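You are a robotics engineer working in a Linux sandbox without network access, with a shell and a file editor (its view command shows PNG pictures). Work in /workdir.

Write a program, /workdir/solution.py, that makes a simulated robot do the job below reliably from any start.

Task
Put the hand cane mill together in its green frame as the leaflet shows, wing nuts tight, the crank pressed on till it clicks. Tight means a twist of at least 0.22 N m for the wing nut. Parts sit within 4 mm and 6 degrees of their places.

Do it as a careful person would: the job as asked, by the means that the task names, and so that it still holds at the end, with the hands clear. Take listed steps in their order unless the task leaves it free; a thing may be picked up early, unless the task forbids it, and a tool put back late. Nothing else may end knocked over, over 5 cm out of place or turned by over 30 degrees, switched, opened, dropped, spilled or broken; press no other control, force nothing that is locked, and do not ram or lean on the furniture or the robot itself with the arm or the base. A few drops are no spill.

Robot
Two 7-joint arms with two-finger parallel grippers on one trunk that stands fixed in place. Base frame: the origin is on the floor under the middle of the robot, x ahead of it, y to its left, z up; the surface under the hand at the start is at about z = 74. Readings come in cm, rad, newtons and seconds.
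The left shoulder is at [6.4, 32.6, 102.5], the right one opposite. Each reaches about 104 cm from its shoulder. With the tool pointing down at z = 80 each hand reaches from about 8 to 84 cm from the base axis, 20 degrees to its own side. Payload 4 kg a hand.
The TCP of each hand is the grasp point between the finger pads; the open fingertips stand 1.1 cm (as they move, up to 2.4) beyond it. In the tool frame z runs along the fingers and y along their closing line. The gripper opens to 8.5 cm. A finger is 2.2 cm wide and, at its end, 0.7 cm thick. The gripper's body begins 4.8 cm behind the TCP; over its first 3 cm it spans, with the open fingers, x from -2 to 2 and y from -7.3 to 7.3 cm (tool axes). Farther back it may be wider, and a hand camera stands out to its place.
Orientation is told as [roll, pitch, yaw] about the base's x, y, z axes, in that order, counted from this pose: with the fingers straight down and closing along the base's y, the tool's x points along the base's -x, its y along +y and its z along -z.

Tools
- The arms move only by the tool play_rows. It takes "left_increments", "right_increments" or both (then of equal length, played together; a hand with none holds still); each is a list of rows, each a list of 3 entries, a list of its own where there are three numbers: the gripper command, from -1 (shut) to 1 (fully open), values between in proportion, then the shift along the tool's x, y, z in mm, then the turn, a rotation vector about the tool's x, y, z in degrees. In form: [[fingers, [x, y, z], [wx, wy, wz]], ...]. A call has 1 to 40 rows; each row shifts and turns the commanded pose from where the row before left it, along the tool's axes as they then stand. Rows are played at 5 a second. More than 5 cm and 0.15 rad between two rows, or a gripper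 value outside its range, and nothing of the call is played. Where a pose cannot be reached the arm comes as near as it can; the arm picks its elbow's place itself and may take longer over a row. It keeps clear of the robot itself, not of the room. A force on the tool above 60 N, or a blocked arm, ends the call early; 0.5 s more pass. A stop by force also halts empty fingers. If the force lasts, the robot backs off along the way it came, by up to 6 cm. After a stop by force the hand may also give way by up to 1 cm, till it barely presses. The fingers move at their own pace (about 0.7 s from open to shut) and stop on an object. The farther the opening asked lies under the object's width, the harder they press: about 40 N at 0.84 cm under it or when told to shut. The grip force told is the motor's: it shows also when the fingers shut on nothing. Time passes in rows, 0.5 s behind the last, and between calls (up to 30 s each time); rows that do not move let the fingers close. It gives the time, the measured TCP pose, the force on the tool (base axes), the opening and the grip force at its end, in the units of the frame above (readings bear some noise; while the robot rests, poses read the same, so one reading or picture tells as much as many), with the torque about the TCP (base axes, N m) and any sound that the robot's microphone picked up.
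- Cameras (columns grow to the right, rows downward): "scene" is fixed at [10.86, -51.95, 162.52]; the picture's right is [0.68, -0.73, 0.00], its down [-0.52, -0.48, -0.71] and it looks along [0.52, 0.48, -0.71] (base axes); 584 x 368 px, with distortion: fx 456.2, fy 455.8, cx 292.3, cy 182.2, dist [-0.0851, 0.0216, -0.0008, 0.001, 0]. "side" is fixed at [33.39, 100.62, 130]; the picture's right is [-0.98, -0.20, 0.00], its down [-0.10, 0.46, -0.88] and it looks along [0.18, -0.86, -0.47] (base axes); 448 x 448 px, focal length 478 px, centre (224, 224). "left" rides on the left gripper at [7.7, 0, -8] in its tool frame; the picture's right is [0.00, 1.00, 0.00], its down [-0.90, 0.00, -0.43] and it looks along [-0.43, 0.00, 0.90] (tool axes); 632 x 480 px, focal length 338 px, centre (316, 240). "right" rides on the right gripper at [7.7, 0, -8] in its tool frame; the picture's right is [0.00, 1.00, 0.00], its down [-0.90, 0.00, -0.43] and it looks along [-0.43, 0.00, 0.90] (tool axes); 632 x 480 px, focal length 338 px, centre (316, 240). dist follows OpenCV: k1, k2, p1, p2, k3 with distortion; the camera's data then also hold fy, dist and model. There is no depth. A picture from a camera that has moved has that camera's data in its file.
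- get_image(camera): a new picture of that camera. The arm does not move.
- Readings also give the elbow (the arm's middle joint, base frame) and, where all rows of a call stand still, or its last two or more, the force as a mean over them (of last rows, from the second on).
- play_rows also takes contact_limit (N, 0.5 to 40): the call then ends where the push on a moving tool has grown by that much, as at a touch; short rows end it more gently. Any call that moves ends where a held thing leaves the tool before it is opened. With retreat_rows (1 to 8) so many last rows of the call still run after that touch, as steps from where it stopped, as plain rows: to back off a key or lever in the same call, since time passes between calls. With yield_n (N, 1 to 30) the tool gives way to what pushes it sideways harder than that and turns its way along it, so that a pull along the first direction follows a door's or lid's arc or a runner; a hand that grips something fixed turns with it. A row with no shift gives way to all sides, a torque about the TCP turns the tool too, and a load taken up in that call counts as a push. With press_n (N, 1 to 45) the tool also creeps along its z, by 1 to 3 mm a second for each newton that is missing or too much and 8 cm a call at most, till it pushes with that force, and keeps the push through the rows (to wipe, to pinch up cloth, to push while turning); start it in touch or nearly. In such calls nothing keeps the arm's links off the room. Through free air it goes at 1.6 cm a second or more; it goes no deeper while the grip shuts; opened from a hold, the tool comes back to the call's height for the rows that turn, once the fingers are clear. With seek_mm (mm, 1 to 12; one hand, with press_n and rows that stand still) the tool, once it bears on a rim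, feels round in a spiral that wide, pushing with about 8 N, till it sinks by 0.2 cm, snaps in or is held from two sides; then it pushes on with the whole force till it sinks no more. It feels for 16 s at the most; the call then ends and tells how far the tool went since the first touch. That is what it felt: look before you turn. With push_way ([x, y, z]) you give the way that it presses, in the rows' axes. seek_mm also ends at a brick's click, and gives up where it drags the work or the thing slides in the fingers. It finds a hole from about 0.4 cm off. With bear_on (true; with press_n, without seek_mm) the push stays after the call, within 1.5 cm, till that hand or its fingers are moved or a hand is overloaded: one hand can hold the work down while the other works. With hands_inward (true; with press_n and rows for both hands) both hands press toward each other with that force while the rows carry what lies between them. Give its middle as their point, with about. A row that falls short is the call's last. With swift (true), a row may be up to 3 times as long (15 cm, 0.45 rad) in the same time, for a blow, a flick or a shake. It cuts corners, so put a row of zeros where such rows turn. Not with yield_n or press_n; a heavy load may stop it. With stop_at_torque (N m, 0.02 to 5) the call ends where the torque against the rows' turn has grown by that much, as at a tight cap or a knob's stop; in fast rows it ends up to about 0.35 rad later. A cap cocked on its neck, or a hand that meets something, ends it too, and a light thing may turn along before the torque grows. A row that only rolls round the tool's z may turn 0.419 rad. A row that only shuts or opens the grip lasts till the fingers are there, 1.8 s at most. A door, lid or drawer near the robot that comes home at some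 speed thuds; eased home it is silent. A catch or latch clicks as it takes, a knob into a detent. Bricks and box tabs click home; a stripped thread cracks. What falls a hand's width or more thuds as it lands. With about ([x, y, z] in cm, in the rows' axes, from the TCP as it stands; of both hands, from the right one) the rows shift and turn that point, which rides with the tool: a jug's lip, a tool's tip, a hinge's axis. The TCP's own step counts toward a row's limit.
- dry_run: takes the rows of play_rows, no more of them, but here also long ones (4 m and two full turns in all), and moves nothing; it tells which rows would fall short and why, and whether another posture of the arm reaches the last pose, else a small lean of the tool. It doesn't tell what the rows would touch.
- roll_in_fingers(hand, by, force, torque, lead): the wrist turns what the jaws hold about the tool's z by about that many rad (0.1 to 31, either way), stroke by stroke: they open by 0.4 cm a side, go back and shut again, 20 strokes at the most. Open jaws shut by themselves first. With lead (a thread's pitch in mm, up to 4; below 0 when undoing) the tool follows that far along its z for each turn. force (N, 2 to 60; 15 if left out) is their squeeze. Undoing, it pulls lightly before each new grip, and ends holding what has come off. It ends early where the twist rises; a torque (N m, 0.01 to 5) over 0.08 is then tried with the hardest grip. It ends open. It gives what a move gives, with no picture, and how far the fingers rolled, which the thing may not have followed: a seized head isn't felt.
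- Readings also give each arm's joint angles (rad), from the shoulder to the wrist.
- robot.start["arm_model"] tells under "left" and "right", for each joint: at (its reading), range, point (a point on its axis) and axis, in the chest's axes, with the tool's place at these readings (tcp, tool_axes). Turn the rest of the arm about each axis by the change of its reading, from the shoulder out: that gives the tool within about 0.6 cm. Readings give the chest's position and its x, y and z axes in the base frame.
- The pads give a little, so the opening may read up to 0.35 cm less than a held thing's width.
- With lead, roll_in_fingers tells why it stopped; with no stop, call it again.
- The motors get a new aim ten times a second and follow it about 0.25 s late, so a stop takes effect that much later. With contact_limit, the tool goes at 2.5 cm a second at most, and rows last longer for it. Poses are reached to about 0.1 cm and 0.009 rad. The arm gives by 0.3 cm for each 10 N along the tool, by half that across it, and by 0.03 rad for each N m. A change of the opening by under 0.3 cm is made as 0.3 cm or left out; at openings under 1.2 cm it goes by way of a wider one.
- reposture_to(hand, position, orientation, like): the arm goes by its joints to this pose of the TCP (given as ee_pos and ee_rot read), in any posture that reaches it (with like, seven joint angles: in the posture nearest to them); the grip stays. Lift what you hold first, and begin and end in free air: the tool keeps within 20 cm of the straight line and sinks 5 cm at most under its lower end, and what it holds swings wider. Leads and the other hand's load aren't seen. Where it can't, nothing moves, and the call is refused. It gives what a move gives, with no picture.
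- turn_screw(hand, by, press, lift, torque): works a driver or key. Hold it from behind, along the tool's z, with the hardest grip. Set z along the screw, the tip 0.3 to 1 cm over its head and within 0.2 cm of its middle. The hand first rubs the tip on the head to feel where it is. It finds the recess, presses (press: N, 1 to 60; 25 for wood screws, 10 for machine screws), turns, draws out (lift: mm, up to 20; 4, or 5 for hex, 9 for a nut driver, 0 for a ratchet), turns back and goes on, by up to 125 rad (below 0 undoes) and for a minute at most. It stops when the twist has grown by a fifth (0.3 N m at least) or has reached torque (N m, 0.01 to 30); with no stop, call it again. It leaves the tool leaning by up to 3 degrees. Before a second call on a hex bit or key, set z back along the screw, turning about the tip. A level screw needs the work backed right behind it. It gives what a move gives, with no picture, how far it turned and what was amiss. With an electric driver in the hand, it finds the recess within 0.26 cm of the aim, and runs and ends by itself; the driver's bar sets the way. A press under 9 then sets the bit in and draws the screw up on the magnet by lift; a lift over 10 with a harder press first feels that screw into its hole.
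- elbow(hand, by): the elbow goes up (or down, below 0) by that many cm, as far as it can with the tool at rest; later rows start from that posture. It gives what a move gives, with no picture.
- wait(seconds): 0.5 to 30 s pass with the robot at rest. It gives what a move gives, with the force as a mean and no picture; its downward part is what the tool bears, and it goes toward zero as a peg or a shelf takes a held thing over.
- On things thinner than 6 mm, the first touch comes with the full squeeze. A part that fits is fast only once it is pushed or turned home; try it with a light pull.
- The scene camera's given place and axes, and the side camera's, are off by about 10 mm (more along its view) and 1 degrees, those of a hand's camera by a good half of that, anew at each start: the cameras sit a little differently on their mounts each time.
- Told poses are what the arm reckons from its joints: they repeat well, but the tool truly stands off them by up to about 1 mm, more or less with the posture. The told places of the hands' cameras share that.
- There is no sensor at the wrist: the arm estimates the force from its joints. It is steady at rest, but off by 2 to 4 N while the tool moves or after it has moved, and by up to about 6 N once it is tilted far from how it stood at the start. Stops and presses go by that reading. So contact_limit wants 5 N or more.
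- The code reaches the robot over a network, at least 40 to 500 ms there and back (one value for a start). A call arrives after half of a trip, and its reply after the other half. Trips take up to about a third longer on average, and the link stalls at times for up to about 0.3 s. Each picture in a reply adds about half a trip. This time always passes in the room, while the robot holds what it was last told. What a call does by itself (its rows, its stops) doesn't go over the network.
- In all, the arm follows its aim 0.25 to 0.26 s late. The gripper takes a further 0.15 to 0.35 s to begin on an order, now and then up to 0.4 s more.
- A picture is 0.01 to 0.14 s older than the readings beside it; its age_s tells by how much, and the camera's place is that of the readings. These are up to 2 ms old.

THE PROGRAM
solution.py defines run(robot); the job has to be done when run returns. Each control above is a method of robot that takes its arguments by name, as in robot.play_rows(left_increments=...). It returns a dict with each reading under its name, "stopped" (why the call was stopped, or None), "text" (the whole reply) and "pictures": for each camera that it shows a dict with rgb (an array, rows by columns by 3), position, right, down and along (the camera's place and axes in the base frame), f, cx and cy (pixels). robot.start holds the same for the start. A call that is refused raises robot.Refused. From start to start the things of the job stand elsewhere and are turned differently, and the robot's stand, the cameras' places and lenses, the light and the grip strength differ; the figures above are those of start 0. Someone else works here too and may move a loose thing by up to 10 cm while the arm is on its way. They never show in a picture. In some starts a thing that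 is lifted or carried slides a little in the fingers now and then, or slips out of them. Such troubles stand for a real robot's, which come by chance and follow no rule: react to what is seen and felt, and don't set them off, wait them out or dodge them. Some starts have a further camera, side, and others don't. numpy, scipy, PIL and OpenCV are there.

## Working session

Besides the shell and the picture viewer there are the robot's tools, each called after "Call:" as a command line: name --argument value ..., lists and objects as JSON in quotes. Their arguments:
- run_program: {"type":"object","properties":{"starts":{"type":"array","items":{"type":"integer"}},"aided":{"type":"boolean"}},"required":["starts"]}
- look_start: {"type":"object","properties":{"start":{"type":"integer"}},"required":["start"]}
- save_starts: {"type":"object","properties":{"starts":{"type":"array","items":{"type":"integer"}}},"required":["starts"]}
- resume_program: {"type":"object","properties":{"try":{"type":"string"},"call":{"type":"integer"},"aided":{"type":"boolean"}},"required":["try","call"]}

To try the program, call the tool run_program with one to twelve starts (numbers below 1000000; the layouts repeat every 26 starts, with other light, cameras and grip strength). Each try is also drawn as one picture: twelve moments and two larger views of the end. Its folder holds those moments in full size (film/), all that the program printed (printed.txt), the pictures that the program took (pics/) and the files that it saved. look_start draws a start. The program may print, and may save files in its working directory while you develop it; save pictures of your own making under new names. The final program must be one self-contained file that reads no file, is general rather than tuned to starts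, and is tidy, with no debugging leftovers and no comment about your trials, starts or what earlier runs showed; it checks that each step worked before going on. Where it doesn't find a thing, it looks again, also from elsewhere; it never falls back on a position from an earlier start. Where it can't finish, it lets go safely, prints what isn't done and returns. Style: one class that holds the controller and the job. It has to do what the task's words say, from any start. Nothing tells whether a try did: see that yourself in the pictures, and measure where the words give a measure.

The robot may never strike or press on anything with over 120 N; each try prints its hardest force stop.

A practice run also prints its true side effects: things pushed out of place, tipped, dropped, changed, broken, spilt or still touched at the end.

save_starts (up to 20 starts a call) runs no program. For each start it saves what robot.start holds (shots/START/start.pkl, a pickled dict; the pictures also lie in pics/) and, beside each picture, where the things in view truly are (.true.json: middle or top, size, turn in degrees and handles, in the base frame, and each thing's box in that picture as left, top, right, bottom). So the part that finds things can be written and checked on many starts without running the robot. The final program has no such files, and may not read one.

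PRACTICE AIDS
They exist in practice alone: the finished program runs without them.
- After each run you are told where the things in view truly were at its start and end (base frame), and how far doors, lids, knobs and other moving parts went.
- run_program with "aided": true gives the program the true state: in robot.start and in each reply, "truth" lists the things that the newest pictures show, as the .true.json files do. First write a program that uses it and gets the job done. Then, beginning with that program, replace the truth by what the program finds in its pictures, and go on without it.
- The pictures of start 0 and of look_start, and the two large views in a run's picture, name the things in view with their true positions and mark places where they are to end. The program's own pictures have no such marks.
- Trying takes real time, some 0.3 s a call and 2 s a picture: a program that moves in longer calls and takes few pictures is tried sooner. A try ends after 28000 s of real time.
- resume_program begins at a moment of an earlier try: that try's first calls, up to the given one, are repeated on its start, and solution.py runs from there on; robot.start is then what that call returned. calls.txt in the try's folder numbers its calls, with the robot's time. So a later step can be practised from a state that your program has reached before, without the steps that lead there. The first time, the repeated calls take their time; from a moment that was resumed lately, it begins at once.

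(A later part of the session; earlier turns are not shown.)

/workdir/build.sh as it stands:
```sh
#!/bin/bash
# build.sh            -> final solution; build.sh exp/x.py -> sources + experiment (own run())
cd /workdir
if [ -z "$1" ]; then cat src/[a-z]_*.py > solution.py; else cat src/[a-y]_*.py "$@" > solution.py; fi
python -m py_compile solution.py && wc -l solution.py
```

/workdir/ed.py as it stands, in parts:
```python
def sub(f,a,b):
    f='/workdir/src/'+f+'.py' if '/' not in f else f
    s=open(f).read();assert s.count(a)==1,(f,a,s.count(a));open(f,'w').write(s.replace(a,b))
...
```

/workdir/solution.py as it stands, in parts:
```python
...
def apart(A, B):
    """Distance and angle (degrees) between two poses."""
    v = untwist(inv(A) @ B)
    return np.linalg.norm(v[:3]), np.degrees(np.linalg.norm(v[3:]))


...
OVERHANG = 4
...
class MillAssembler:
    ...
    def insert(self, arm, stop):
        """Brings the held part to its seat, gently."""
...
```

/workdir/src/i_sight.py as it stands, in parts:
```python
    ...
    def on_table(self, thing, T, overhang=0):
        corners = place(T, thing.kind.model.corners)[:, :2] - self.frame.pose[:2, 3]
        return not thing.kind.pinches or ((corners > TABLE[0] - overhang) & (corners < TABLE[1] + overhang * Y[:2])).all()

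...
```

```bash
cd /workdir && sed -n 860,1340p solution.py
```

```text
        self.take_readings(robot.start)

    # ------------------------------------------------------------ moving

    def call(self, name, **arguments):
        reply = getattr(self.robot, name)(**arguments)
        self.take_readings(reply)
        return reply

    def take_readings(self, reply):
        for arm in self.arms:
            if arm.name + "_ee_pos" in reply:
                rot = Rotation.from_euler("xyz", reply[arm.name + "_ee_rot"]).as_matrix()
                self.set_tool(arm, pose(reply[arm.name + "_ee_pos"], rot) @ DOWN)
                arm.width, arm.torque = reply[arm.name + "_gripper_width"], np.array(reply[arm.name + "_wrist_torque"])
                arm.joints = np.array(reply[arm.name + "_joint angles"])
                arm.wound = -arm.side * np.degrees(arm.joints[6])
        self.clicked |= any(sound in str(reply.get("heard")) for sound in ("click", "snap"))

    @staticmethod
    def set_tool(arm, T):
        arm.at = T
        if arm.held:
            arm.held.pose = T @ inv(arm.grip.tool)

    def play(self, arm, poses, **options):
        """Takes the tool through the poses; tells whether nothing stopped it."""
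        rows = rows_for(arm.at, poses, arm.opening)
        for first in range(0, len(rows), 40):
            reply = self.call("play_rows", **{arm.name + "_increments": rows[first:first + 40]}, **options)
            if reply["stopped"]:
                self.stop = reply["stopped"].split(";")[0]
                return False
            if "out of reach" in reply["text"] and unlike(arm.at, poses[:first + 40][-1]) > 0.3:
                raise RuntimeError("the arm is at the end of its reach")
        return True

    def glide(self, arm, *poses):
        """Moves straight from pose to pose, through free air."""
        if not self.play(arm, through([arm.at, *poses])):
            raise RuntimeError(self.stop)

    def feel(self, arm, *poses, force=7, pace=0.5):
        """Moves straight from pose to pose till it touches; tells whether it touched nothing."""
        return self.play(arm, through([arm.at, *poses], pace), contact_limit=force)

    def press(self, arm, poses, way, force):
        """Takes the tool through the poses while it pushes one way with a force."""
        return self.play(arm, poses, press_n=force, push_way=(way @ arm.at[:3, :3]).tolist())

    def set_fingers(self, arm, opening):
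        if opening != arm.opening:
            arm.opening = opening
            self.play(arm, [arm.at])

    def others(self, *things):
        return [other for other in self.things if all(other is not thing for thing in things)]

    def room(self, T, width, held=None, grip=None, apart_from=None, enough=1.5):
        """How far a hand at T, and what it holds, stay from the table, the wall and the other things."""
        bodies = [(hand_model(round(width, 1)).whole, T)] + ([(held.kind.model, T @ inv(grip))] if held else [])
        for model, at in bodies:
            x, _, z = place(at, model.corners).T
            enough = min(enough, z.min() - self.level, self.frame.pose[0, 3] + TABLE[1, 0] - x.max())
            for thing in self.others(held, apart_from):
                enough = gap(model, at, thing.kind.model, thing.pose, enough) if enough > 0 else enough
        return enough

    def freedom(self, thing, T, enough):
        """How far a thing at the pose T stays from all others; below zero it would cut into one."""
        return min(gap(thing.kind.model, T, other.kind.model, other.pose, enough) for other in self.others(thing))

    def room_for(self, arm, T):
        if arm.held:
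            return self.room(T, arm.grip.width, arm.held, arm.grip.tool)
        return self.room(T, arm.opening)

    def routes(self, arm, target):
        """Clear ways to the target within the arm's reach, the short ones first."""
        ends = [(T, self.room_for(arm, T)) for T in (arm.at, target)]

        def clear(T):
            needs = [0.7 * room - 0.05 + 0.12 * max(np.dot(apart(T, end), (1, 0.1)) - 3, 0) for end, room in ends]
            return self.room_for(arm, T) >= min(1.4, *needs)

        def leaving(T, back, height):
            stations = [T] + [backed(arm, T, back)] * bool(back)
            rise = height - stations[-1][2, 3]
            return stations + [drawn_in(arm, moved(stations[-1], rise * Z))] * int(rise > 1)

        top = max(arm.at[2, 3], target[2, 3])
        for back, height in itertools.product((0, 8), (0, *top + np.array([0, 3, 6, 10, 15, 20, 26]))):
            first, last = (leaving(T, back, height) for T, _ in ends)
            ways = [sweep(first[-1], last[-1], winding) for winding in (0, 1, -1)]
            for way in sorted(ways, key=lambda way: (unwinds(arm, first[-1:] + way), len(way)))[:2]:
                path = through(first) + way + through(last[::-1])
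                if not reaches(arm, path[len(path) > 1:]).all() or not all(clear(T) for T in path[::4] + path):
                    break
                yield path

    def follow_route(self, arm, target):
        """Goes to the target by a route that the arm's joints allow; tells whether there was one."""
        if not any(any(self.routes(arm, T)) for T in (target, drawn_in(arm, moved(arm.at, 20 * Z)))):
            self.wriggle(arm)
        for path in itertools.islice(self.routes(arm, target), 4):
            rows = rows_for(arm.at, path[::-(len(path) // 30 + 1)][::-1], arm.opening)
            if "short" not in self.robot.dry_run(**{arm.name + "_increments": rows})["text"]:
                if not self.play(arm, path):
                    raise RuntimeError(self.stop)
                return True
        return False

    def winding_way(self, arm, heading):
        """A way out of a tight place that keeps to a heading and swerves to where there is most room."""
        path, rooms = [arm.at], [self.room_for(arm, arm.at)]
        while len(path) < 30 and min(rooms[-4:]) < 1.4 and rooms[-1] > -0.4:
            T = drawn_in(arm, moved(path[-1], 0.8 * heading))
            for _ in range(3):
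                T = max((T @ nudge for nudge in NUDGES), key=lambda T: self.room_for(arm, T))
            path, rooms = path + [T], rooms + [self.room_for(arm, T)]
        return Record(path=path, room=min(rooms[2:], default=rooms[-1]) if rooms[-1] > 1 else -1)

    def wriggle(self, arm):
        """Winds the hand out of a tight place by feel. What it holds is left there if it can't come along."""
        way = max((self.winding_way(arm, heading) for heading in (Z, -arm.at[:3, 2], X, -X, Y, -Y)),
                  key=lambda way: way.room - 0.01 * len(way.path))
        if not (way.room > -0.2 and self.feel(arm, *way.path, force=12)) and arm.held:
            self.leave(arm)
            raise RuntimeError("the part is hemmed in")

    def reposture(self, arm, T):
        self.call("reposture_to", hand=arm.name, position=T[:3, 3].tolist(), like=posture_for(arm, T).tolist(),
                  orientation=Rotation.from_matrix((T @ DOWN)[:3, :3]).as_euler("xyz").tolist())

    def travel(self, arm, target):
        """Takes the hand to the target, with the other one out of the way."""
        for other in self.arms:
            if other is not arm and not other.parked:
                self.park(other)
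                if not other.parked:
                    raise RuntimeError("the other hand can't get out of the way")
        twisted = arm.joints[1] < 0 and abs(arm.joints[0]) > 1.5
        arm.parked = False
        if twisted or not self.follow_route(arm, target):
            self.park(arm)
            arm.parked = False
            if not self.follow_route(arm, target):
                raise RuntimeError("there is no clear way for the hand")

    def park(self, arm):
        """Takes the hand up and to its side, by way of other poses if need be, and the arm into its usual posture."""
        T = moved(leaning(15, -20 * arm.side, 0), (56, -52 * arm.side, self.level + 28))
        above = np.r_[np.clip(arm.at[0, 3], 48, 70), arm.at[1, 3], self.level + 30]
        plumb = leaning(0, azimuth(arm.at[:3, 1]) + 90, 0)[:3, :3]
        ways = [pose(T[:3, 3] + 6 * Z, arm.at[:3, :3]), pose(above, plumb),
                pose(T[:3, 3] + 12 * arm.side * Y + 6 * Z, plumb)]
        while not self.follow_route(arm, T) and ways:
            self.follow_route(arm, drawn_in(arm, ways.pop(0)))
        if arm.at[2, 3] > self.level + 26 and np.abs(arm.joints - posture_for(arm, T)).max() > 1.2:
            with contextlib.suppress(self.robot.Refused):
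                self.reposture(arm, T)
        arm.parked = apart(arm.at, T)[0] < 20

    # ------------------------------------------------------------ seeing

    def look(self, arm):
        picture = self.call("get_image", camera=arm.name)["pictures"][arm.name]
        axes = Rotation.from_matrix(np.transpose([picture["right"], picture["down"], picture["along"]]))
        self.set_tool(arm, pose(picture["position"], axes.as_matrix()) @ inv(MOUNT))
        return make_view(picture["rgb"], picture["f"], (picture["cx"], picture["cy"]), tool=arm.at,
                         camera=arm.at @ arm.mount, fingers=hand_model(round(max(arm.width, 0), 1)).fingers)

    def look_from(self, arm, T):
        self.travel(arm, T)
        return self.look(arm)

    def blockers(self, view, thing):
        """What may hide a thing in a picture."""
        back = inv(view.camera)
        things = [(other.kind.model, back @ other.pose, 0.03) for other in self.others(thing)]
        return [(view.fingers, back @ view.tool, 0.1)] + things

    @staticmethod
    def cover(view, things):
        """The pixels that show the fingers or any of the things."""
        back = inv(view.camera)
        bodies = [(view.fingers, view.tool)] + [(thing.kind.model, thing.pose) for thing in things]
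        return grown(np.max([silhouette(view, model, back @ T) for model, T in bodies], axis=0), 3) > 0

    def unexplained(self, view, thing):
        """The picture without the edges that other things account for, and without dense texture."""
        known = np.zeros_like(view.edges)
        for model, T, _ in self.blockers(view, thing)[1:]:
            seen = visible(model, inv(T)[:3, 3])
            seen = seen[in_picture(view, place(T, model.points[seen]))]
            a, b = (pixels_of(view, place(T, model.points[seen] + half * model.steps[seen])) for half in (-0.5, 0.5))
            for start, end, (du, dv) in zip(a.round().astype(int).tolist(), b.round().astype(int).tolist(), unit(b - a)):
                cv2.line(known, start, end, (dv * dv - du * du, -2 * du * dv), 5)
        strength = np.linalg.norm(view.edges, axis=2)
        texture = cv2.medianBlur(np.uint8((1000 * strength).clip(0, 255)), 21) / 1000
        new = ((known * view.edges).sum(2) <= 0.7 * strength) & (strength > 2 * texture)
        return Record(**{**vars(view), "edges": view.edges * new[..., None]})

    def refit(self, thing, T, views, axes, sigmas, radii):
        """The pose near T that suits the pictures best, and the share of the edges that they bear out.

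        The sigmas tell how far the thing may be shifted along the axes and turned about them.
        """
        sights = [(view, inv(view.camera) @ axes, self.blockers(view, thing)) for view in views]
        base = inv(axes) @ T
        x, lengths = fit_edges(lambda x: [(view, thing.kind.model, seen @ twist(x) @ base, blockers)
                                          for view, seen, blockers in sights], sigmas, radii)
        matched, length = lengths.sum(1)
        return Record(pose=axes @ twist(x) @ base, lengths=lengths, matched=matched, support=matched / (length + 60))

    def on_table(self, thing, T, overhang=0):
        corners = place(T, thing.kind.model.corners)[:, :2] - self.frame.pose[:2, 3]
        return not thing.kind.pinches or ((corners > TABLE[0] - overhang) & (corners < TABLE[1] + overhang * Y[:2])).all()

    def doubtful(self, thing, T):
        """Whether a part at the pose T would cut into the frame or stand out over the table's edge."""
        probes = place(inv(self.frame.pose) @ T, thing.kind.model.probes)
        return not self.on_table(thing, T) or thing.kind.pinches and distance(self.frame.kind.model, probes).min() < -0.28

    def shortlist(self, thing, poses, count):
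        """The first few of the poses that lie on the table and differ from each other."""
        near, picked = 2.5 * search_step(thing.kind.model), []
        for T in poses:
            if self.on_table(thing, T, OVERHANG) and all(d > near or a > 20 for d, a in (apart(T, other) for other in picked)):
                picked.append(T)
                if len(picked) == count:
                    break
        return picked

    def best_match(self, thing, views, area, lies, known=(), count=4):
        """The best of the known poses and of those that a search of the table turns up; it has to show edges of its own."""
        kind, bare = thing.kind, [self.unexplained(view, thing) for view in views]
        under = "roller rest" if "roller" in kind.name else None
        covers = [self.cover(view, [other for other in self.others(thing) if other.kind.name != under]) for view in views]
        found = [T for lie in lies
                 for T in self.shortlist(thing, search(bare, covers, kind.model, [lie], area, self.level), count)]
        matches = [Record(pose=thing.pose, support=0, matched=0)]
        for T, pictures in [(T, views) for T in known] + [(T, bare) for T in found]:
            middle = place(T, kind.model.middle)
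            seeing = [k for k, view in enumerate(views) if in_picture(view, place(inv(view.camera), middle), -10)]
            if seeing:
                nearest = min(np.linalg.norm(views[k].camera[:3, 3] - middle) for k in seeing)
                sigmas = [1, 1, 0.3 if self.near_seat(thing, T) else 0.03, kind.wobble, kind.wobble, 0.2]
                radii = (7, 4) if nearest > max(26, 7 * kind.model.radius) else (14, 7, 4)
                near = self.refit(thing, T, [pictures[k] for k in seeing], pose(middle), sigmas, radii)
                match, own = (self.refit(thing, near.pose, [source[k] for k in seeing], pose(middle), sigmas, (3,))
                              for source in (views, bare))
                apparent = views[0].focal * kind.model.radius / nearest
                if own.support > 0.25 and own.matched > 1.5 * apparent and self.on_table(thing, match.pose, OVERHANG):
                    match.support *= 0.7 if self.doubtful(thing, match.pose) else 1
                    matches.append(match)
        return likeliest(kind.model, matches)

    def tumbled_match(self, thing, views, area, known):
        """The best pose of a thing that may lie anyhow: on other things, against them, or askew from a known pose."""
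        def height_of(T):
            return place(T, model.corners)[:, 2].min() - self.level

        def turned(T, axis, angle):
            return T @ pose(model.middle) @ turn(axis, angle) @ pose(-model.middle)

        def best_of(poses):
            matches = [self.refit(thing, T, bare, pose(place(T, model.middle)), [1] * 3 + [0.2] * 3, (12, 9, 7, 4, 3))
                       for T in poses]
            matches = [match for match in matches if match.support > 0.35 and self.on_table(thing, match.pose)
                       and abs(min(self.freedom(thing, match.pose, 1), height_of(match.pose))) < 0.25 + 0.05 * model.radius]
            return [likeliest(model, matches).pose] if matches else []

        model, bare = thing.kind.model, [self.unexplained(view, thing) for view in views]
        covers = [self.cover(view, [other for other in self.things if other.kind.name == "leaflet"]) for view in views]
        lies = [make_lie(model, turn(Y, -np.degrees(np.arccos(up[2]))) @ turn(Z, -azimuth(up))) for up in sphere(80)]
        found = [T for height in PERCHES
                 for T in self.shortlist(thing, search(bare, covers, model, lies, area, self.level + height), 8)]
        found += [turned(pose(place(T, model.middle), (turn(Z, yaw) @ T)[:3, :3]) @ pose(-model.middle), axis, tilt)
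                  for T, yaw, axis, tilt in itertools.product(known, (0, 180), (X, Y, Z), (-45, -20, 20, 45))]
        found += [moved(T, by) for T in known for by in box((-1, 1), (-1, 1), (0, 1.2, 2.4))]
        best = best_of(found)
        best = best_of(best + [turned(T, axis, 180) for T in best for axis in (X, Y, Z)])
        if not best:
            return Record(pose=thing.pose, support=0)
        T = usual_way_up(thing.kind, best[0])
        T = moved(T, -height_of(T) * Z) if height_of(T) < 0.25 else T
        return self.refit(thing, T, views, pose(place(T, model.middle)), [0.2, 0.2, 0.01] + [0.02] * 3, (4, 3))

    @staticmethod
    def near_seat(thing, T):
        return any(apart(T, seat)[0] < 3 for seat in thing.seats)

    def calibrate(self, arm, views):
        """Finds the camera's true place on the hand, from pictures of the frame and of the finger pads."""
        pads, start = pads_model(), self.frame.pose

        def scene(x):
            back, frame = inv(MOUNT @ twist(x[:6])), start @ twist(x[6:])
            entries = [(view, self.frame.kind.model, back @ inv(view.tool) @ frame, [(view.fingers, back, 0.15)])
                       for view in views]
            return entries + [(view, pads, back, []) for view in views[:3] * with_pads]

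        x = np.r_[untwist(inv(MOUNT) @ arm.mount), np.zeros(6)]
        for with_pads, radii in ((False, (24, 16, 12, 8, 5)), (True, (12, 8, 5, 3))):
            x, lengths = fit_edges(scene, [0.7] * 3 + [0.012] * 3 + [1, 1, 0.5, 0.001, 0.001, 0.05], radii, x)
        if lengths[0].sum() < SURE * lengths[1].sum():
            raise RuntimeError("the frame isn't seen well")
        arm.mount, self.frame.pose = MOUNT @ twist(x[:6]), start @ twist(x[6:])
        for view in views:
            view.camera = view.tool @ arm.mount

    def find_frame(self, aside):
        """Finds the frame and calibrates both cameras on it; returns pictures of the whole table."""
        def overhead(arm, x, y):
            return looking(leaning(25, 0, 0), (x - aside, aside - y * arm.side, self.level), 38)

        for arm in self.arms:
            self.reposture(arm, overhead(arm, 46 + aside, 38))
            arm.parked = True
        self.frame = Record(kind=self.kinds["frame"], pose=shift(x=100), fitted=True, seats=[])
        views, places = [], []
        for arm in self.arms:
            own = [self.look(arm)] + [self.look_from(arm, overhead(arm, x, y)) for x, y in ((76, 40), (76, 12), (50, 8))]
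            if not places:
                area = square((65, 0), 40 if aside else 22)
                self.frame.pose = self.best_match(self.frame, own[2:], area, self.frame.kind.lies).pose
                self.things = [self.frame]
            middle = place(self.frame.pose, 9 * Z)
            for lean, toward, roll in ((55, 20, 0), (25, 30, 90), (25, 10, -90)):
                own.append(self.look_from(arm, looking(leaning(lean, toward * arm.side, roll * arm.side), middle, 29)))
            self.calibrate(arm, own)
            views, places = views + own, places + [self.frame.pose]
        self.frame.pose = between(*places, 0.5)
        self.level = self.frame.pose[2, 3]
        return views

    def survey(self):
        """Finds everything on the table."""
        for aside in (0, 4, -4):
            try:
                views = self.find_frame(aside)
                break
            except self.troubles as trouble:
                self.report(trouble)
                self.stand_clear()
                self.things = []
        else:
            raise LookupError("the frame can't be found")
        for kind in list(self.kinds.values())[1:]:
            for _ in range(kind.count):
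                thing = Record(kind=kind, pose=shift(x=100), fitted=False, source=None, seats=[], searches=0)
                lies = kind.lies[:2 if kind.name == "wing nut" else 1]
                match = self.best_match(thing, views, self.frame.pose[:2, 3] + TABLE, lies, count=8)
                thing.pose, thing.seen = match.pose, match.support > SURE
                self.things.append(thing)
        for a, b in itertools.combinations(self.things, 2):
            if a.kind is not b.kind and a.kind.name.split()[-1] == b.kind.name.split()[-1]:
                self.tell_apart((a, b), views)
        for thing in self.things:
            if thing.kind.pinches and not thing.seen:
                try:
                    self.find_again(thing)
                except (LookupError, *self.troubles) as trouble:
                    self.report(trouble)

    def match_near(self, thing, views):
        """The best pose of a thing near its known place."""
        known = [thing.pose, *thing.seats * self.near_seat(thing, thing.pose)]
        middle = place(thing.pose, thing.kind.model.middle)
        views = [view for view in views if in_picture(view, place(inv(view.camera), middle), -60)]
        return self.best_match(thing, views, square(middle, 2.5), lies_like(thing), known, 3)

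    def tell_apart(self, pair, views):
        """Exchanges two things that look alike if the pictures bear that out better."""
        outcomes, poses = [], [thing.pose for thing in pair]
        for order in (poses, poses[::-1]):
            pair[0].pose, pair[1].pose = order
            outcomes.append([self.match_near(thing, views) for thing in pair])
        for thing, match in zip(pair, max(outcomes, key=lambda matches: sum(match.support for match in matches))):
            thing.pose, thing.seen = match.pose, match.support > SURE

    def check_place(self, thing, view):
        """Looks for a thing near its known place; tells whether the picture bears it out."""
        match = self.match_near(thing, [view])
        if match.support > SURE:
            thing.pose = min((match.pose @ twin for twin in thing.kind.twins), key=lambda T: apart(T, thing.pose)[1])
        return match.support > SURE

    def follow_stands(self, views):
        """Follows the leaflet and the roller rest if a falling part has pushed them."""
        for thing in self.others(self.frame):
            if not thing.kind.pinches:
                axes = pose(place(thing.pose, thing.kind.model.middle))
                steady = self.refit(thing, thing.pose, views, axes, [0.1] * 3 + [0.004] * 3, (5, 3))
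                match = self.refit(thing, thing.pose, views, axes, [1, 1, 0.03, 0.004, 0.004, 0.1], (24, 14, 7, 4, 3))
                if match.support > SURE and gain(match, steady) > 0.14:
                    thing.pose = match.pose

    def viewpoints(self, arm, spot):
        """Clear poses within reach from which the camera sees a spot of the table from different sides."""
        bearing = azimuth(spot - arm.shoulder)
        for roll in (0, 70, -70):
            poses = (looking(leaning(lean, bearing, roll), spot, distance) for lean in (25, 40, 55) for distance in (29, 35))
            clear = (T for T in poses if reaches(arm, [T])[0] and self.room(T, FULL_OPEN, enough=4) >= 4)
            yield from itertools.islice(clear, 1)

    def find_again(self, thing):
        """Searches for a thing that isn't where it was: first round that place, then all over the table.

        If the finds keep coming to nothing, the search goes on till it has a very sure one or has been everywhere.
        """
        middle = thing.kind.model.middle
        known = [T for T in (thing.pose, thing.source, *thing.seats) if T is not None]
        last = place(thing.pose, middle)
        seat = [place(T, middle) for T in thing.seats[:1] if np.linalg.norm((place(T, middle) - last)[:2]) < 10]
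        grid = place(shift(*self.frame.pose[:3, 3]), box((-26, -3, 20), (-50, -25, 0, 25, 50), (0,)))
        thing.searches += 1
        best = Record(support=0)
        for spot in [last, *seat, *sorted(grid, key=lambda spot: np.linalg.norm(spot - last)), last]:
            arm, views = self.arms[int(spot[1] < 0)], []
            for T in self.viewpoints(arm, spot):
                with self.despite_trouble():
                    self.travel(arm, T)
                    self.set_fingers(arm, FULL_OPEN)
                    views.append(self.look(arm))
            if len(views) > 1:
                self.follow_stands(views)
                near = [T for T in known if np.linalg.norm(place(T, middle) - spot) < 8]
                match = self.best_match(thing, views, square(spot, 26), thing.kind.lies, near, 6)
                in_frame = gap(thing.kind.model, match.pose, self.frame.kind.model, self.frame.pose) < 1
                if match.support < VERY_SURE + 0.2 * in_frame:
                    tumbled = self.tumbled_match(thing, views, square(spot, 15), [match.pose] * bool(match.support))
                    match = tumbled if tumbled.support > max(match.support, SURE) + 0.05 else match
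                best = max(best, match, key=lambda match: match.support)
                if best.support > (SURE if thing.searches % 4 else VERY_SURE):
                    break
        if best.support <= SURE:
            raise LookupError(f"the {thing.kind.name} can't be found")
        thing.pose, thing.seen = best.pose, True

    def confirm(self, thing, T, view, axes, doubt, sigmas, guesses):
        """A thing's pose in a picture: close to T, unless a looser fit or one from the guesses is clearly better."""
        radii = (8, 5, 3) if doubt > 0.03 else (4, 3)
        best = steady = self.refit(thing, T, [view], axes, doubt * np.repeat((1, 0.13), 3), radii)
        for guess in [T, *guesses]:
            match = self.refit(thing, guess, [view], axes, sigmas, (14, 7, 4, 3))
            if gain(match, steady) > 0.14 and match.support > best.support:
                best = match
            if guess is T and best.support > 0.62:
                break
        return best

    def check_grip(self, arm, view):
        """Measures how the held thing sits in the fingers."""
        thing, grip, axes = arm.held, arm.grip, view.tool @ shift(z=1.5)
        slides = [-0.4 * Z, -0.9 * Z, 0.6 * axes[:3, 0], -0.6 * axes[:3, 0]]
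        swung = [axes @ turn(Y, angle) @ inv(axes) @ thing.pose for angle in (-12, 12, -25, 25)]
        guesses = [moved(thing.pose, by) for by in slides] + [moved(T, -down * Z) for T in swung for down in (0, 0.5)]
        plumb = axes @ turn(Y, np.degrees(np.arctan2(-axes[2, 0], -axes[2, 2])))
        match = self.confirm(thing, thing.pose, view, plumb, grip.doubt, [0.15, 0.06, 0.4, 0.02, 0.07, 0.03], guesses)
        if match.support < (0.25 if thing.kind.name == "wing nut" else 0.35):
            raise RuntimeError(f"the {thing.kind.name} isn't seen in the fingers")
        thing.pose, grip.tool, grip.doubt = match.pose, inv(match.pose) @ view.tool, 0.015
        if unlike(grip.tool, grip.planned.tool) > 0.7:
            grip.planned = Record(tool=grip.tool, width=grip.width, give=0.5, cost=0)

    def drift(self, view, near):
        """How far the frame stands off its known pose in this picture, most exactly near a point."""
        match = self.refit(self.frame, self.frame.pose, [view], pose(near), [0.12] * 3 + [0.003] * 3, (7, 4, 3))
        return match.pose @ inv(self.frame.pose)

    # ------------------------------------------------------------ planning

    def drawbacks(self, thing, spots):
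        """How much the things round each spot of the table, and mishaps there, would hinder a hand that takes a thing."""
        columns = (spots[:, None] + np.outer((0.3, 3, 6), Z)).reshape(-1, 3)
        gaps = [distance(other.kind.model, place(inv(other.pose), columns)).reshape(-1, 3).min(1)
                for other in self.others(thing)]
        gaps += [np.linalg.norm(spots[:, :2] - failed[:2, 3], axis=1) for _, failed in self.setbacks]
        free = np.min(gaps, axis=0) - thing.kind.model.radius
```

```bash
cd /workdir && sed -n 1340,1847p solution.py
```

```text
        free = np.min(gaps, axis=0) - thing.kind.model.radius
        return 4 * (7 - free).clip(0) + 40 * (1.5 - free).clip(0, 1)

    def free_spots(self, thing):
        """Free places on the table to put a thing down: near where it is, and where one hand or both work well."""
        grid = box(np.arange(38, 82, 3), np.arange(-51, 52, 3), (self.level,))
        grid = grid[np.abs(grid[:, 1] - self.frame.pose[1, 3]) < TABLE[1, 1] - 12]
        drawbacks = self.drawbacks(thing, grid)
        wishes = [thing.pose[:2, 3], (46, -14), (46, 14), (58, -32), (58, 32)]
        return grid[list({np.argmin(np.linalg.norm(grid[:, :2] - wish, axis=1) + drawbacks) for wish in wishes})]

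    def way_up(self, thing):
        """Shifts that take a thing up from where it lies, and out from under what stands close by."""
        def room(aside):
            way = [moved(thing.pose, aside + up * Z) for up in (0.6, 2, 4, 6)]
            return min(self.freedom(thing, T, 0.7) for T in way) - 0.15 * aside.any()

        if room(0 * X) > self.freedom(thing, thing.pose, 0.7) - 0.1:
            return LIFT
        aside = max([0 * X] + [1.5 * place(turn(Z, heading), X) for heading in range(0, 360, 45)], key=room)
        return aside + np.outer((2, 0.6), Z) if aside.any() else LIFT

    def stops_for(self, thing, step):
        """Where a thing is now, its seats, and places to put it down for a new grip."""
        def stop(rest, entry=LIFT, cost=0, seat=False, left_at=None):
            T = rest if left_at is None else left_at
            path = [moved(rest if seat else T, by) for by in entry] + [T]
            return Record(rest=rest, pose=T, path=path, cost=cost, seat=seat)

        frame, kind = self.frame.pose, thing.kind
        entry = step.entry @ frame[:3, :3].T
        way = unit(entry[-1])
        seats = [stop(T, entry, drop, True, moved(T, drop * way))
                 for seat in step.seats for twin in kind.twins for T in [frame @ seat @ twin] for drop in step.drops]
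        rests = [stop(T @ lie.pose, cost=0.01 * apart(T, thing.pose)[0] + 0.2 * bool(k), left_at=T @ tilted)
                 for spot in self.free_spots(thing) for k, lie in enumerate(kind.lies) for tilted in lie.tilted
                 for T in (pose(spot) @ turn(Z, yaw) for yaw in range(0, lie.period, 30))]
        if thing.source is not None:
            rests.append(stop(thing.source, cost=0.5))
        here, off = stop(thing.pose, self.way_up(thing)), (usual_way_up(kind, thing.pose) - seats[0].rest)[:3, 3]
        if np.linalg.norm(np.cross(off, way)) < 1 and -0.5 < off @ way < entry[-1] @ way:
            here = stop(thing.pose, entry - (off @ way) * way, seat=True)
        return [here] + seats + rests, range(1, len(seats) + 1)

    def ill_luck(self, arm, tools):
        """A cost for tool poses like those at which this step has gone wrong before."""
        return sum(3 * (np.linalg.norm((tools - failed)[..., :3, :] * (4, 4, 4, 1), axis=(-2, -1)) < 1.5)
                   for other, failed in self.setbacks if other is arm)

    def hold_costs(self, stops, grasps, step):
        """What each grasp by each arm costs at each stop, judged by reach and by the room above the table."""
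        grips, widths = np.array([grasp.tool for grasp in grasps]), np.array([grasp.width for grasp in grasps])
        tools, hovers = (np.array([stop.path[k] for stop in stops])[:, None] @ grips for k in (-1, 0))
        lean = np.degrees(np.arccos(-tools[..., 2, 2].clip(-1, 1)))
        possible = lean < 70
        for width in set(widths):
            corners = hand_model(round(width, 1)).whole.corners
            corners = corners[ConvexHull(corners).vertices]
            rows = tools[:, widths == width, 2]
            possible[:, widths == width] &= (rows[..., :3] @ corners.T).min(-1) + rows[..., 3] > self.level + 0.08
        seated, awkward = [stop.seat for stop in stops], 0.012 * lean
        if step.name == "wing nut":
            possible[seated] &= (grips[:, 2, 2] < -0.999) & (widths < 1)
        if step.name == "crank":    # the wrist bears a sideways push best when the hand points a little forward
            awkward[seated] += 12 * np.abs(tools[seated, :, 0, 2] - 0.3)
        costs = np.full((len(stops), 2, len(grasps)), np.inf)
        for k, arm in enumerate(self.arms):
            costs[:, k][possible] = np.maximum(*(postures(arm, T[possible])[1].min(1) for T in (tools, hovers)))
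            costs[:, k] += self.ill_luck(arm, tools)
        costs += (awkward + np.add.outer([stop.cost for stop in stops], [0.5 * grasp.cost for grasp in grasps]))[:, None]
        return costs.reshape(len(stops), -1)

    def crowding(self, thing, stop, arm, grasp):
        """The cost of what stands in the hand's way at a stop."""
        tool = stop.pose @ grasp.tool
        opening = grasp.width + (RELEASE if stop.seat else SLACK)
        way_in = through([T @ grasp.tool for T in stop.path], 1.5) + [stop.path[0] @ grasp.tool]
        way_out = [tool] + [backed(arm, tool, back) for back in (2, 4, 6.5, 9)]
        if not reaches(arm, way_in + way_out).all():
            return np.inf
        room = 1.0
        for T, width in [(T, opening) for T in way_out] + [(T, grasp.width) for T in way_in]:
            room = self.room(T, width, apart_from=thing, enough=room) if room > 0.05 else room
        if room <= 0.05:
            return np.inf
        hidden = self.hidden(thing, stop.pose, (tool @ MOUNT)[:3, 3])
        return 0.25 * (1 - room) / (room + 0.1) + 5 * hidden ** 3

    def hidden(self, thing, T, eye):
        """The share of a thing's edges at the pose T that other things hide from the eye."""
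        model = thing.kind.model
        points = place(T, model.points[visible(model, place(inv(T), eye))[::3]])
        return np.any([hides(other.kind.model, place(inv(other.pose), points), place(inv(other.pose), eye))
                       for other in self.others(thing)], axis=0).mean()

    def plan(self, thing, step):
        """The next leg of a thing's way to its seat, if there is one: the arm, its grasp and both ends."""
        stops, ends = self.stops_for(thing, step)
        holder = self.holder()
        grasps = grasps_of(thing.kind) + ([holder.grip.planned] if holder else [])
        holds = list(itertools.product(self.arms, grasps))
        costs = self.hold_costs(stops, grasps, step)
        checked = np.zeros(costs.shape, bool)
        if holder:
            costs[0] = [0 if arm is holder and grasp is holder.grip.planned else np.inf for arm, grasp in holds]
            checked[0] = True
        while True:
            total, legs = cheapest_chain(costs, ends)
            if total > HOPELESS:
                return None
            unchecked = [(stop, hold) for start, hold, end in legs for stop in (start, end) if not checked[stop, hold]]
            if not unchecked:
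                arm, grasp = holds[legs[0][1]]
                return Record(arm=arm, grasp=grasp, start=stops[0], stop=stops[legs[0][2]])
            for stop, hold in sorted(set(unchecked)):
                costs[stop, hold] += self.crowding(thing, stops[stop], *holds[hold])
                checked[stop, hold] = True
                if costs[stop, hold] == np.inf:
                    break

    def plan_rough(self, thing, step):
        """Any grip that takes a thing up from where it lies, if there is one; from the side if it is upside down."""
        here, grasps = self.stops_for(thing, step)[0][0], grasps_of(thing.kind) + rough_grasps(thing, self.level)
        starts = [Record(pose=here.pose, path=path, cost=cost, seat=False)
                  for path, cost in ((here.path, 0), ([moved(here.pose, 0.3 * Z), here.pose], 4))]
        holds = list(itertools.product(starts, self.arms, grasps))
        costs = self.hold_costs(starts, grasps, step).ravel() + [8 * max(grasp.tool[2, 2] - 0.3, 0) for *_, grasp in holds]
        least, best = HOPELESS, None
        for cost, (start, arm, grasp) in sorted(zip(costs, holds), key=lambda entry: entry[0]):
            if cost < least and (cost := cost + self.crowding(thing, start, arm, grasp)) < least:
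                least, best = cost, Record(arm=arm, grasp=grasp, start=start)
        return best

    # ------------------------------------------------------------ handling

    def take(self, thing, leg):
        """Grips a thing, looking at it on the way; tells whether it lay as planned."""
        arm, grasp, planned = leg.arm, leg.grasp, thing.pose
        opening, T = grasp.width + (RELEASE if leg.start.seat else SLACK), planned @ grasp.tool
        narrow = min(arm.opening, max(opening, 1.3))
        if self.room(arm.at, narrow) < min(0.5, self.room(arm.at, arm.opening)):    # the fingers lengthen as they shut
            self.glide(arm, backed(arm, arm.at, 4))
        arm.opening = narrow
        for back in (9, 4):
            if back == 9:
                self.travel(arm, backed(arm, T, back))
            elif not self.feel(arm, backed(arm, T, back)):
                raise RuntimeError(f"something is in the way to the {thing.kind.name}")
            arm.opening = max(opening, 1.3)
            thing.seen = self.check_place(thing, self.look(arm))
            T = level_change(planned, thing.pose, thing.kind.model.middle) @ planned @ grasp.tool
            if not thing.seen or unlike(planned @ grasp.tool, T) > 1.2:
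                return False
        if not self.feel(arm, backed(arm, T, 3.5), T @ shift(z=-0.6)) or (
                not self.feel(arm, T, pace=0.2) and apart(arm.at, T)[0] > 0.3):
            thing.seen = False
            self.glide(arm, backed(arm, T, 4))
            raise RuntimeError(f"the fingers struck the {thing.kind.name}")
        if place(T, hand_model(grasp.width).fingers.corners)[:, 2].min() < self.level + 0.35:
            self.feel(arm, moved(T, -1.2 * Z), force=5, pace=0.12)
            T = moved(T, ((arm.at - T)[2, 3] + SKIM) * Z)
            self.glide(arm, T)
        if grasp.width > 1.5:
            self.set_fingers(arm, grasp.width - 0.25)
        self.set_fingers(arm, 0)
        if not max(grasp.width - grasp.give, EMPTY) < arm.width < grasp.width + 0.3:
            thing.seen = False
            self.let_go(arm, opening)
            raise RuntimeError(f"the fingers missed the {thing.kind.name}")
        thing.source, arm.held, self.clicked = None if leg.start.seat else thing.pose, thing, False
        arm.grip = Record(tool=inv(thing.pose) @ T, width=grasp.width, planned=grasp, doubt=0.06)
        return True

    def lift(self, arm, stop):
        """Takes the held thing up from where it lay."""
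        if not self.feel(arm, *(moved(arm.at, (T - stop.pose)[:3, 3]) for T in stop.path[-2::-1]), force=25):
            self.let_go(arm, arm.grip.width + RELEASE)
            raise RuntimeError("the part doesn't come up")

    def pluck(self, thing, step):
        """Takes up a thing that none of its proper grips can take, by any other grip, or else a part that is in its way."""
        def room(other):
            return gap(thing.kind.model, thing.pose, other.kind.model, other.pose, 5)

        neighbours = [other for other in self.others(thing) if other.kind.pinches and not other.fitted and room(other) < 5]
        for part in [thing, *sorted(neighbours, key=room)]:
            if not part.seen:
                self.find_again(part)
            leg = self.plan_rough(part, step)
            if leg:
                self.aim = leg.arm, part.pose @ leg.grasp.tool
                if self.take(part, leg):
                    self.lift(leg.arm, leg.start)
                return
        thing.seen = False
        self.drag(thing)

    def drag(self, thing):
        """Draws a thing that no grip takes out into the open, with the shut fingertips on its top."""
        def room(by):
            free = min(self.freedom(thing, moved(thing.pose, share * by), 2) for share in np.arange(0.2, 1.1, 0.2))
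            return free * self.on_table(thing, moved(thing.pose, 2 * by))

        model = thing.kind.model
        by = max((place(turn(Z, heading), -12 * X) for heading in (0, 30, -30, 60, -60, 90, -90)), key=room)
        core = place(thing.pose, min(model.solids, key=lambda solid: np.linalg.norm(solid.mean(0) - model.middle)))
        spot = np.r_[core.mean(0)[:2], core[:, 2].max()]
        up = (place(thing.pose, model.corners)[:, 2].max() - spot[2] + 3) * Z
        for lean, arm, aside in itertools.product(range(0, 70, 5), self.arms * int(room(by) > 0), (0, 25, -25)):
            T = moved(leaning(lean, azimuth(spot - arm.shoulder) + aside, 0), spot) @ shift(z=-fingertip(0))
            way = [moved(T, up), moved(T, 0.8 * Z), moved(T, 0.8 * Z + by)]
            easy = postures(arm, way)[1].min(1).max() + self.ill_luck(arm, T) < 3
            if easy and all(self.room(tool, 0, apart_from=thing) > 0.3 for tool in through(way, 2)):
                self.aim, arm.opening = (arm, T), 0
                self.travel(arm, way[0])
                self.feel(arm, moved(T, -0.5 * Z), force=6)
                self.press(arm, through([arm.at, moved(arm.at, by)], 0.6), -Z, 10)
                self.glide(arm, moved(arm.at, up))
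                thing.pose = moved(thing.pose, by)
                return
        raise RuntimeError(f"no grip takes the {thing.kind.name}")

    def let_go(self, arm, opening):
        arm.held = None
        self.set_fingers(arm, max(opening, 1.3))
        self.glide(arm, backed(arm, arm.at, 4))

    def leave(self, arm):
        """Lowers what the hand holds till it touches, and lets go of it there."""
        self.feel(arm, moved(arm.at, (self.level - arm.at[2, 3]) * Z), force=6)
        self.aim, arm.held.seen = (arm, arm.at), False
        self.let_go(arm, arm.grip.width + SLACK)

    def put_down(self, arm, stop):
        self.travel(arm, stop.path[0] @ arm.grip.tool)
        self.check_grip(arm, self.look(arm))
        T = stop.pose @ arm.grip.tool
        if not self.feel(arm, moved(T, 0.5 * Z)):
            self.glide(arm, moved(T, LIFT[0]))
            raise RuntimeError(f"something lies under the {arm.held.kind.name}")
        self.feel(arm, moved(T, -0.05 * Z), force=5, pace=0.15)
        arm.held.pose = stop.rest
        self.let_go(arm, arm.grip.width + SLACK)

    def set_aside(self, arm):
        """Puts down what the hand holds by feel alone, and as nearly upright as it knows."""
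        thing = arm.held
        spot = min(self.free_spots(thing), key=lambda spot: np.linalg.norm(spot - (52, -28 * arm.side, self.level)))
        tools = np.array([moved(leaning(lean, toward, roll), spot + 4 * Z)
                          for lean in (0, 25, 45, 60) for toward in range(0, 360, 30) for roll in (0, 180)])
        hovers = moved(tools, 2 * thing.kind.model.radius * Z)
        costs = (np.maximum(*(postures(arm, T)[1].min(1) for T in (tools, hovers))) + self.ill_luck(arm, tools)
                 + 3 * tools[:, 2, 2] - thing.kind.model.radius * (tools @ inv(arm.grip.tool))[:, 2, 2])
        best = min(range(len(tools)), key=lambda k: costs[k] + 20 * (self.room(tools[k], FULL_OPEN, apart_from=thing) < 0.5))
        self.aim = arm, tools[best]
        self.travel(arm, hovers[best])
        self.feel(arm, moved(tools[best], -2 * Z), force=6)
        self.let_go(arm, FULL_OPEN)
        thing.seen = False

    def sight(self, arm, stop):
        """Measures the held part and the frame in one picture; returns the stop's path as it is seen from here."""
        view = self.look(arm)
        self.check_grip(arm, view)
        drift = self.drift(view, stop.path[-2][:3, 3])
        return [drift @ T for T in stop.path]

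    def line_up(self, arm, stop):
        """Brings the held part exactly before its seat; returns the rest of its way, for the tool."""
        for tries in range(3):
            path = self.sight(arm, stop)
            miss = unlike(arm.held.pose, path[-2])
            if miss < 0.08 or tries == 2:
                return [T @ arm.grip.tool for T in path[-2:]]
            self.glide(arm, between(arm.at, path[-2] @ arm.grip.tool, 0.6 if tries or miss < 0.15 else 1))

    def insert(self, arm, stop):
        """Brings the held part to its seat, gently."""
        name = arm.held.kind.name
        self.travel(arm, stop.path[0] @ arm.grip.tool)
        if name == "crank":     # the wrist bears its push best with the elbow high
            self.call("elbow", hand=arm.name, by=20)
        path = self.sight(arm, stop)
        if self.crowding(arm.held, stop, arm, arm.grip.planned) == np.inf:
            raise RuntimeError(f"the {name} has slid in the fingers")
        arm.way_out = [path[0] @ arm.grip.tool]
        for T in path[1:-1]:
            if not self.feel(arm, T @ arm.grip.tool, force=8):
                raise RuntimeError(f"the {name} touched something on its way in")
            arm.way_out.insert(0, arm.at)
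        way = unit((path[-1] - path[-2])[:3, 3])
        for aside, force, tolerance in ((0, 8, 0.35), (0, 12, 0.45), (0.13, 12, 0.45), (-0.13, 12, 0.45)):
            before, home = self.line_up(arm, stop)
            off = aside * unit(np.cross(way, home[:3, 1]))
            if not self.feel(arm, moved(before, off), moved(home, off + 0.1 * way), force=force, pace=0.3):
                arm.grip.doubt = 0.05
            seat = self.sight(arm, stop)[-1]
            if unlike(arm.held.pose, seat) < tolerance:
                return
            self.glide(arm, moved(arm.at, (before - arm.at)[:3, 3] @ way * way))
        raise RuntimeError(f"the {name} doesn't go in")

    def press_on(self, arm, stop):
        """Presses the crank onto its spigot till it clicks."""
        way, straight = unit((stop.path[-1] - stop.path[-2])[:3, 3]), arm.at[:3, :3]
        for force in (28, 35, 42):
            if not self.press(arm, [arm.at] * 10, way, force) or self.clicked:
                break
        self.press(arm, [arm.at] * 10, way, 2)
        self.glide(arm, pose(arm.at[:3, 3], straight))
        if not self.clicked and self.feel(arm, moved(arm.at, -1.0 * way), force=10, pace=0.1):
            raise RuntimeError("the crank doesn't click")

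    def roll(self, arm, degrees, sink=0.0, **options):
        """Turns the hand about its own axis, clockwise from above; tells whether nothing stopped it."""
        count = int(abs(degrees) / 12.1) + 1
        shares = np.arange(1, count + 1) / count
        return self.play(arm, [arm.at @ turn(Z, degrees * share) @ shift(z=sink * share) for share in shares], **options)

    def tighten(self, arm, idle):
        """Turns a nut on in small steps; tells whether the twist rose well over its idle reading."""
        twists = [0]
        while arm.width > EMPTY and len(twists) < 10:
            self.roll(arm, 4)
            twists.append(arm.torque[2] - idle)
            if np.mean(twists[-2:]) > TIGHT or arm.width > 0.55 and twists[-1] > 0.6 * TIGHT:
                return True
        return False

    def screw_down(self, arm, stop):
        """Turns a nut down its stud by half turns, holding its wings by their faces, till it is tight."""
        nut, arm.held = arm.held, None
        grip = pose(arm.grip.planned.tool[2, 3] * Z, DOWN[:3, :3])
        idle, tight = [0], False
        for stroke in range(40):
            angle = np.clip(100 - arm.wound, 20, 240)
            if EMPTY < arm.width < 0.8:
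                if self.roll(arm, angle, PITCH * angle / 360, stop_at_torque=0.35, **({} if stroke else {"press_n": 4})):
                    idle.append(arm.torque[2])
                else:
                    tight = self.tighten(arm, np.mean(idle))
            self.set_fingers(arm, NUT_OPENING)
            if arm.wound > 40 and not tight:
                self.roll(arm, -180)
            wings = self.measure_nut(arm, nut, arm.at @ inv(grip), stop.rest)
            if tight and (nut.pose - stop.rest)[2, 3] < 0.3:
                stop.rest = pose(stop.rest[:3, 3], nut.pose[:3, :3])
                return
            if tight:
                raise RuntimeError("the wing nut jams on its stud")
            self.glide(arm, wings @ grip)
            self.set_fingers(arm, 0)
        raise RuntimeError("the wing nut doesn't get tight")

    def measure_nut(self, arm, nut, near, seat):
        """Measures how a nut stands on its stud; returns its pose as it is seen from here."""
        view = self.look(arm)
        drift = self.drift(view, seat[:3, 3])
        stud = place(drift, seat[:3, 3])
        for yaws, ups in (((0,), (0, 0.2, -0.2)), (range(-80, 100, 20), (0, 0.4, -0.4))):
            guesses = (shift(*stud[:2], near[2, 3] + up) @ turn(Z, azimuth(near[:3, 0]) + yaw) for yaw in yaws for up in ups)
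            match = max((self.refit(nut, T, [view], T, [0.03, 0.03, 0.2, 0.003, 0.003, 0.1], (8, 5, 3)) for T in guesses),
                        key=lambda match: match.support)
            if match.support > SURE:
                break
        if match.support < 0.35:
            nut.seen = False
            raise RuntimeError("the wing nut isn't seen on its stud")
        nut.pose = inv(drift) @ match.pose
        return shift(*stud[:2], match.pose[2, 3]) @ turn(Z, azimuth(match.pose[:3, 0]))

    def sits(self, arm, thing, seat):
        """Looks whether a part that was let go lies in its seat; the crank may have swung about its spigot."""
        swings = thing.kind.name == "crank"
        if swings:
            self.call("wait", seconds=4)
        view = self.look(arm)
        middle = place(seat, thing.kind.model.middle)
        drift = self.drift(view, middle)
        if swings:
            seat = inv(drift) @ max((self.refit(thing, drift @ seat @ turn(Y, angle), [view], drift @ seat,
                                                (0.01, 0.01, 0.01, 0.001, 0.2, 0.001), (14, 7, 4))
                                     for angle in range(0, 360, 15)), key=lambda match: match.matched * match.support).pose
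        match = self.confirm(thing, drift @ seat, view, pose(middle), 0.05, [0.4] * 3 + [0.06] * 3,
                             [drift @ moved(seat, up * Z) for up in (0.5, 1, 1.7, 2.5)])
        thing.pose, thing.seen = inv(drift) @ match.pose, match.support > 0.3
        return thing.seen and unlike(thing.pose, seat) < 0.4

    # ------------------------------------------------------------ the job

    def advance(self, thing, step):
        """Takes a part one leg further; tells whether it is in its place now."""
        if not thing.seen:
            self.find_again(thing)
            fast = {"wing nut": False, "crank": self.clicked}.get(step.name, True)
            if fast and min(unlike(thing.pose, seat) for seat in thing.seats) < 0.4 + 0.3 * self.clicked:
                return True
        leg = self.plan(thing, step) if not self.holder() or self.holder().held is thing else None
        if not leg:
            if not self.holder():
                self.pluck(thing, step)
            if self.holder():
                self.set_aside(self.holder())
            return False
        arm = leg.arm
        self.aim = arm, (leg.stop if arm.held else leg.start).pose @ leg.grasp.tool
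        if arm.held is not thing:
            if not self.take(thing, leg):
                return False
            if not (leg.start.seat and step.name == "wing nut"):
                self.lift(arm, leg.start)
                self.check_grip(arm, self.look(arm))
                return False
        elif leg.stop.seat:
            self.insert(arm, leg.stop)
        else:
            self.put_down(arm, leg.stop)
            return False
        if step.name == "wing nut":
            self.screw_down(arm, leg.stop)
        if step.name == "crank":
            self.press_on(arm, leg.stop)
        arm.way_out = []
        self.let_go(arm, max(arm.opening, arm.grip.width + RELEASE))
        if not self.sits(arm, thing, leg.stop.rest):
            raise RuntimeError(f"the {thing.kind.name} doesn't sit right")
        return True

    def holder(self):
        return next((arm for arm in self.arms if arm.held), None)

    def recover(self):
        """Gets the hands out of the frame after something went wrong, and finds out whether one still holds a part."""
        self.call("wait", seconds=1)
        for arm in self.arms:
            way_out, arm.way_out = arm.way_out, []
            if arm.held and arm.width < EMPTY:
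                lost, arm.held = arm.held, None
                lost.pose = shift(*place(lost.pose, lost.kind.model.middle)[:2], self.level) @ lost.kind.lies[0].pose
                lost.seen, way_out = False, way_out or [drawn_in(arm, moved(arm.at, 5 * Z))]
            if way_out:
                self.feel(arm, *way_out, force=20)
        if self.holder():
            try:
                self.check_grip(self.holder(), self.look(self.holder()))
            except RuntimeError:
                self.set_aside(self.holder())

    def fit(self, step):
        """Does one step of the leaflet."""
        loose = [thing for thing in self.things if thing.kind.name == step.name and not thing.fitted]
        thing = min(loose, key=lambda thing: np.linalg.norm((thing.pose - self.frame.pose @ step.seats[0])[:3, 3]))
        thing.seats = [self.frame.pose @ seat @ twin for seat in step.seats for twin in thing.kind.twins]
        if step.name == "wing nut":
            thing.seats += [thing.seats[0] @ turn(Z, yaw) @ shift(z=0.4) for yaw in range(0, 180, 20)]
        failures, upset, self.setbacks = 0, False, []
        for _ in range(40):
            try:
                if upset:
                    upset = False
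                    self.recover()
                if self.advance(thing, step):
                    thing.fitted = True
                    return
            except self.troubles as trouble:
                self.report(trouble)
                self.setbacks += [self.aim] * bool(self.aim)
                failures, upset, self.aim = failures + 1, True, None
                if failures > PATIENCE:
                    break
        raise LookupError(f"the {step.name} isn't in its place")

    @staticmethod
    def report(trouble):
        print(f"trouble: {trouble}")

    @contextlib.contextmanager
    def despite_trouble(self):
        try:
            yield
        except self.troubles as trouble:
            self.report(trouble)

    def stand_clear(self):
        """Puts down whatever is still held and takes both hands away."""
        for put_away in (lambda arm: self.recover(), self.set_aside, self.leave):
            if self.holder():
                with self.despite_trouble():
                    put_away(self.holder())
        for arm in sorted(self.arms, key=lambda arm: arm.parked):
            with self.despite_trouble():
                self.park(arm)

    def work(self):
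        steps = make_steps()
        try:
            self.survey()
            while steps:
                self.fit(steps[0])
                steps.pop(0)
            print("the mill is put together")
        except (LookupError, *self.troubles) as trouble:
            print(f"{trouble}; not fitted: {', '.join(step.name for step in steps)}")
        self.stand_clear()


def run(robot):
    MillAssembler(robot).work()
```

```bash
cd /workdir && awk 'length>122 {print FILENAME": "FNR": "length}' src/*.py; python -m pyflakes solution.py 2>&1 | head; cat ed.py; python - <<'E'
import ast,re,collections
src=open('/workdir/solution.py').read()
t=ast.parse(src)
names=[n.name for n in ast.walk(t) if isinstance(n,(ast.FunctionDef,ast.ClassDef))]
for n in t.body:
    if isinstance(n,ast.Assign):
        for x in ast.walk(n.targets[0]):
            if isinstance(x,ast.Name): names.append(x.id)
for n in sorted(set(names)):
    if len(re.findall(r'\b'+n+r'\b',src))<2: print('unused',n)
print([n.name for n in ast.walk(t) if isinstance(n,ast.ClassDef)])
E
```

```text
src/c_shapes.py: 70: 123
src/g_kinds.py: 52: 125
src/g_kinds.py: 53: 123
src/g_kinds.py: 94: 125
src/g_kinds.py: 106: 125
src/g_kinds.py: 109: 124
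src/g_kinds.py: 116: 124
src/i_sight.py: 67: 127
src/i_sight.py: 74: 124
src/i_sight.py: 109: 124
src/i_sight.py: 242: 125
src/j_plan.py: 136: 123
src/k_skills.py: 49: 124
src/k_skills.py: 53: 123
src/k_skills.py: 122: 125
src/k_skills.py: 229: 125
src/k_skills.py: 251: 123
python3.13: No module named pyflakes
def sub(f,a,b):
    f='/workdir/src/'+f+'.py' if '/' not in f else f
    s=open(f).read();assert s.count(a)==1,(f,a,s.count(a));open(f,'w').write(s.replace(a,b))
def method(f,name,new):
    """replace a method/function by name"""
    import re
    f='/workdir/src/'+f+'.py' if '/' not in f else f
    s=open(f).read();m=re.search(r'^( *)def '+name+r'\(',s,re.M);assert m,name
    ind=m.group(1);rest=s[m.end():];e=re.search(r'\n+(?= {0,%d}[^ \n])'%len(ind),rest)
    end=m.end()+(e.start() if e else len(rest.rstrip('\n')))
    open(f,'w').write(s[:m.start()]+new.strip('\n')+s[end:])
unused __init__
['MillAssembler']
```

```bash
cd /workdir && cat > tmp/e200.py <<'E'
import sys; sys.path.insert(0,'/workdir')
from ed import *
sub('i_sight',"""            if self.on_table(thing, T, OVERHANG) and all(d > near or a > 20 for d, a in (apart(T, other) for other in picked)):
""","""            differs = all(far > near or angle > 20 for far, angle in (apart(T, other) for other in picked))
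            if differs and self.on_table(thing, T, OVERHANG):
""")
E
python tmp/e200.py; sed -n 60,75p src/i_sight.py; ./build.sh; cp solution.py old/final_046.py; rm -rf old/src_046; cp -r src old/src_046
```

```text
        probes = place(inv(self.frame.pose) @ T, thing.kind.model.probes)
        return not self.on_table(thing, T) or thing.kind.pinches and distance(self.frame.kind.model, probes).min() < -0.28

    def shortlist(self, thing, poses, count):
        """The first few of the poses that lie on the table and differ from each other."""
        near, picked = 2.5 * search_step(thing.kind.model), []
        for T in poses:
            differs = all(far > near or angle > 20 for far, angle in (apart(T, other) for other in picked))
            if differs and self.on_table(thing, T, OVERHANG):
                picked.append(T)
                if len(picked) == count:
                    break
        return picked

    def best_match(self, thing, views, area, lies, known=(), count=4):
        """The best of the known poses and of those that a search of the table turns up; it has to show edges of its own."""
1848 solution.py
```

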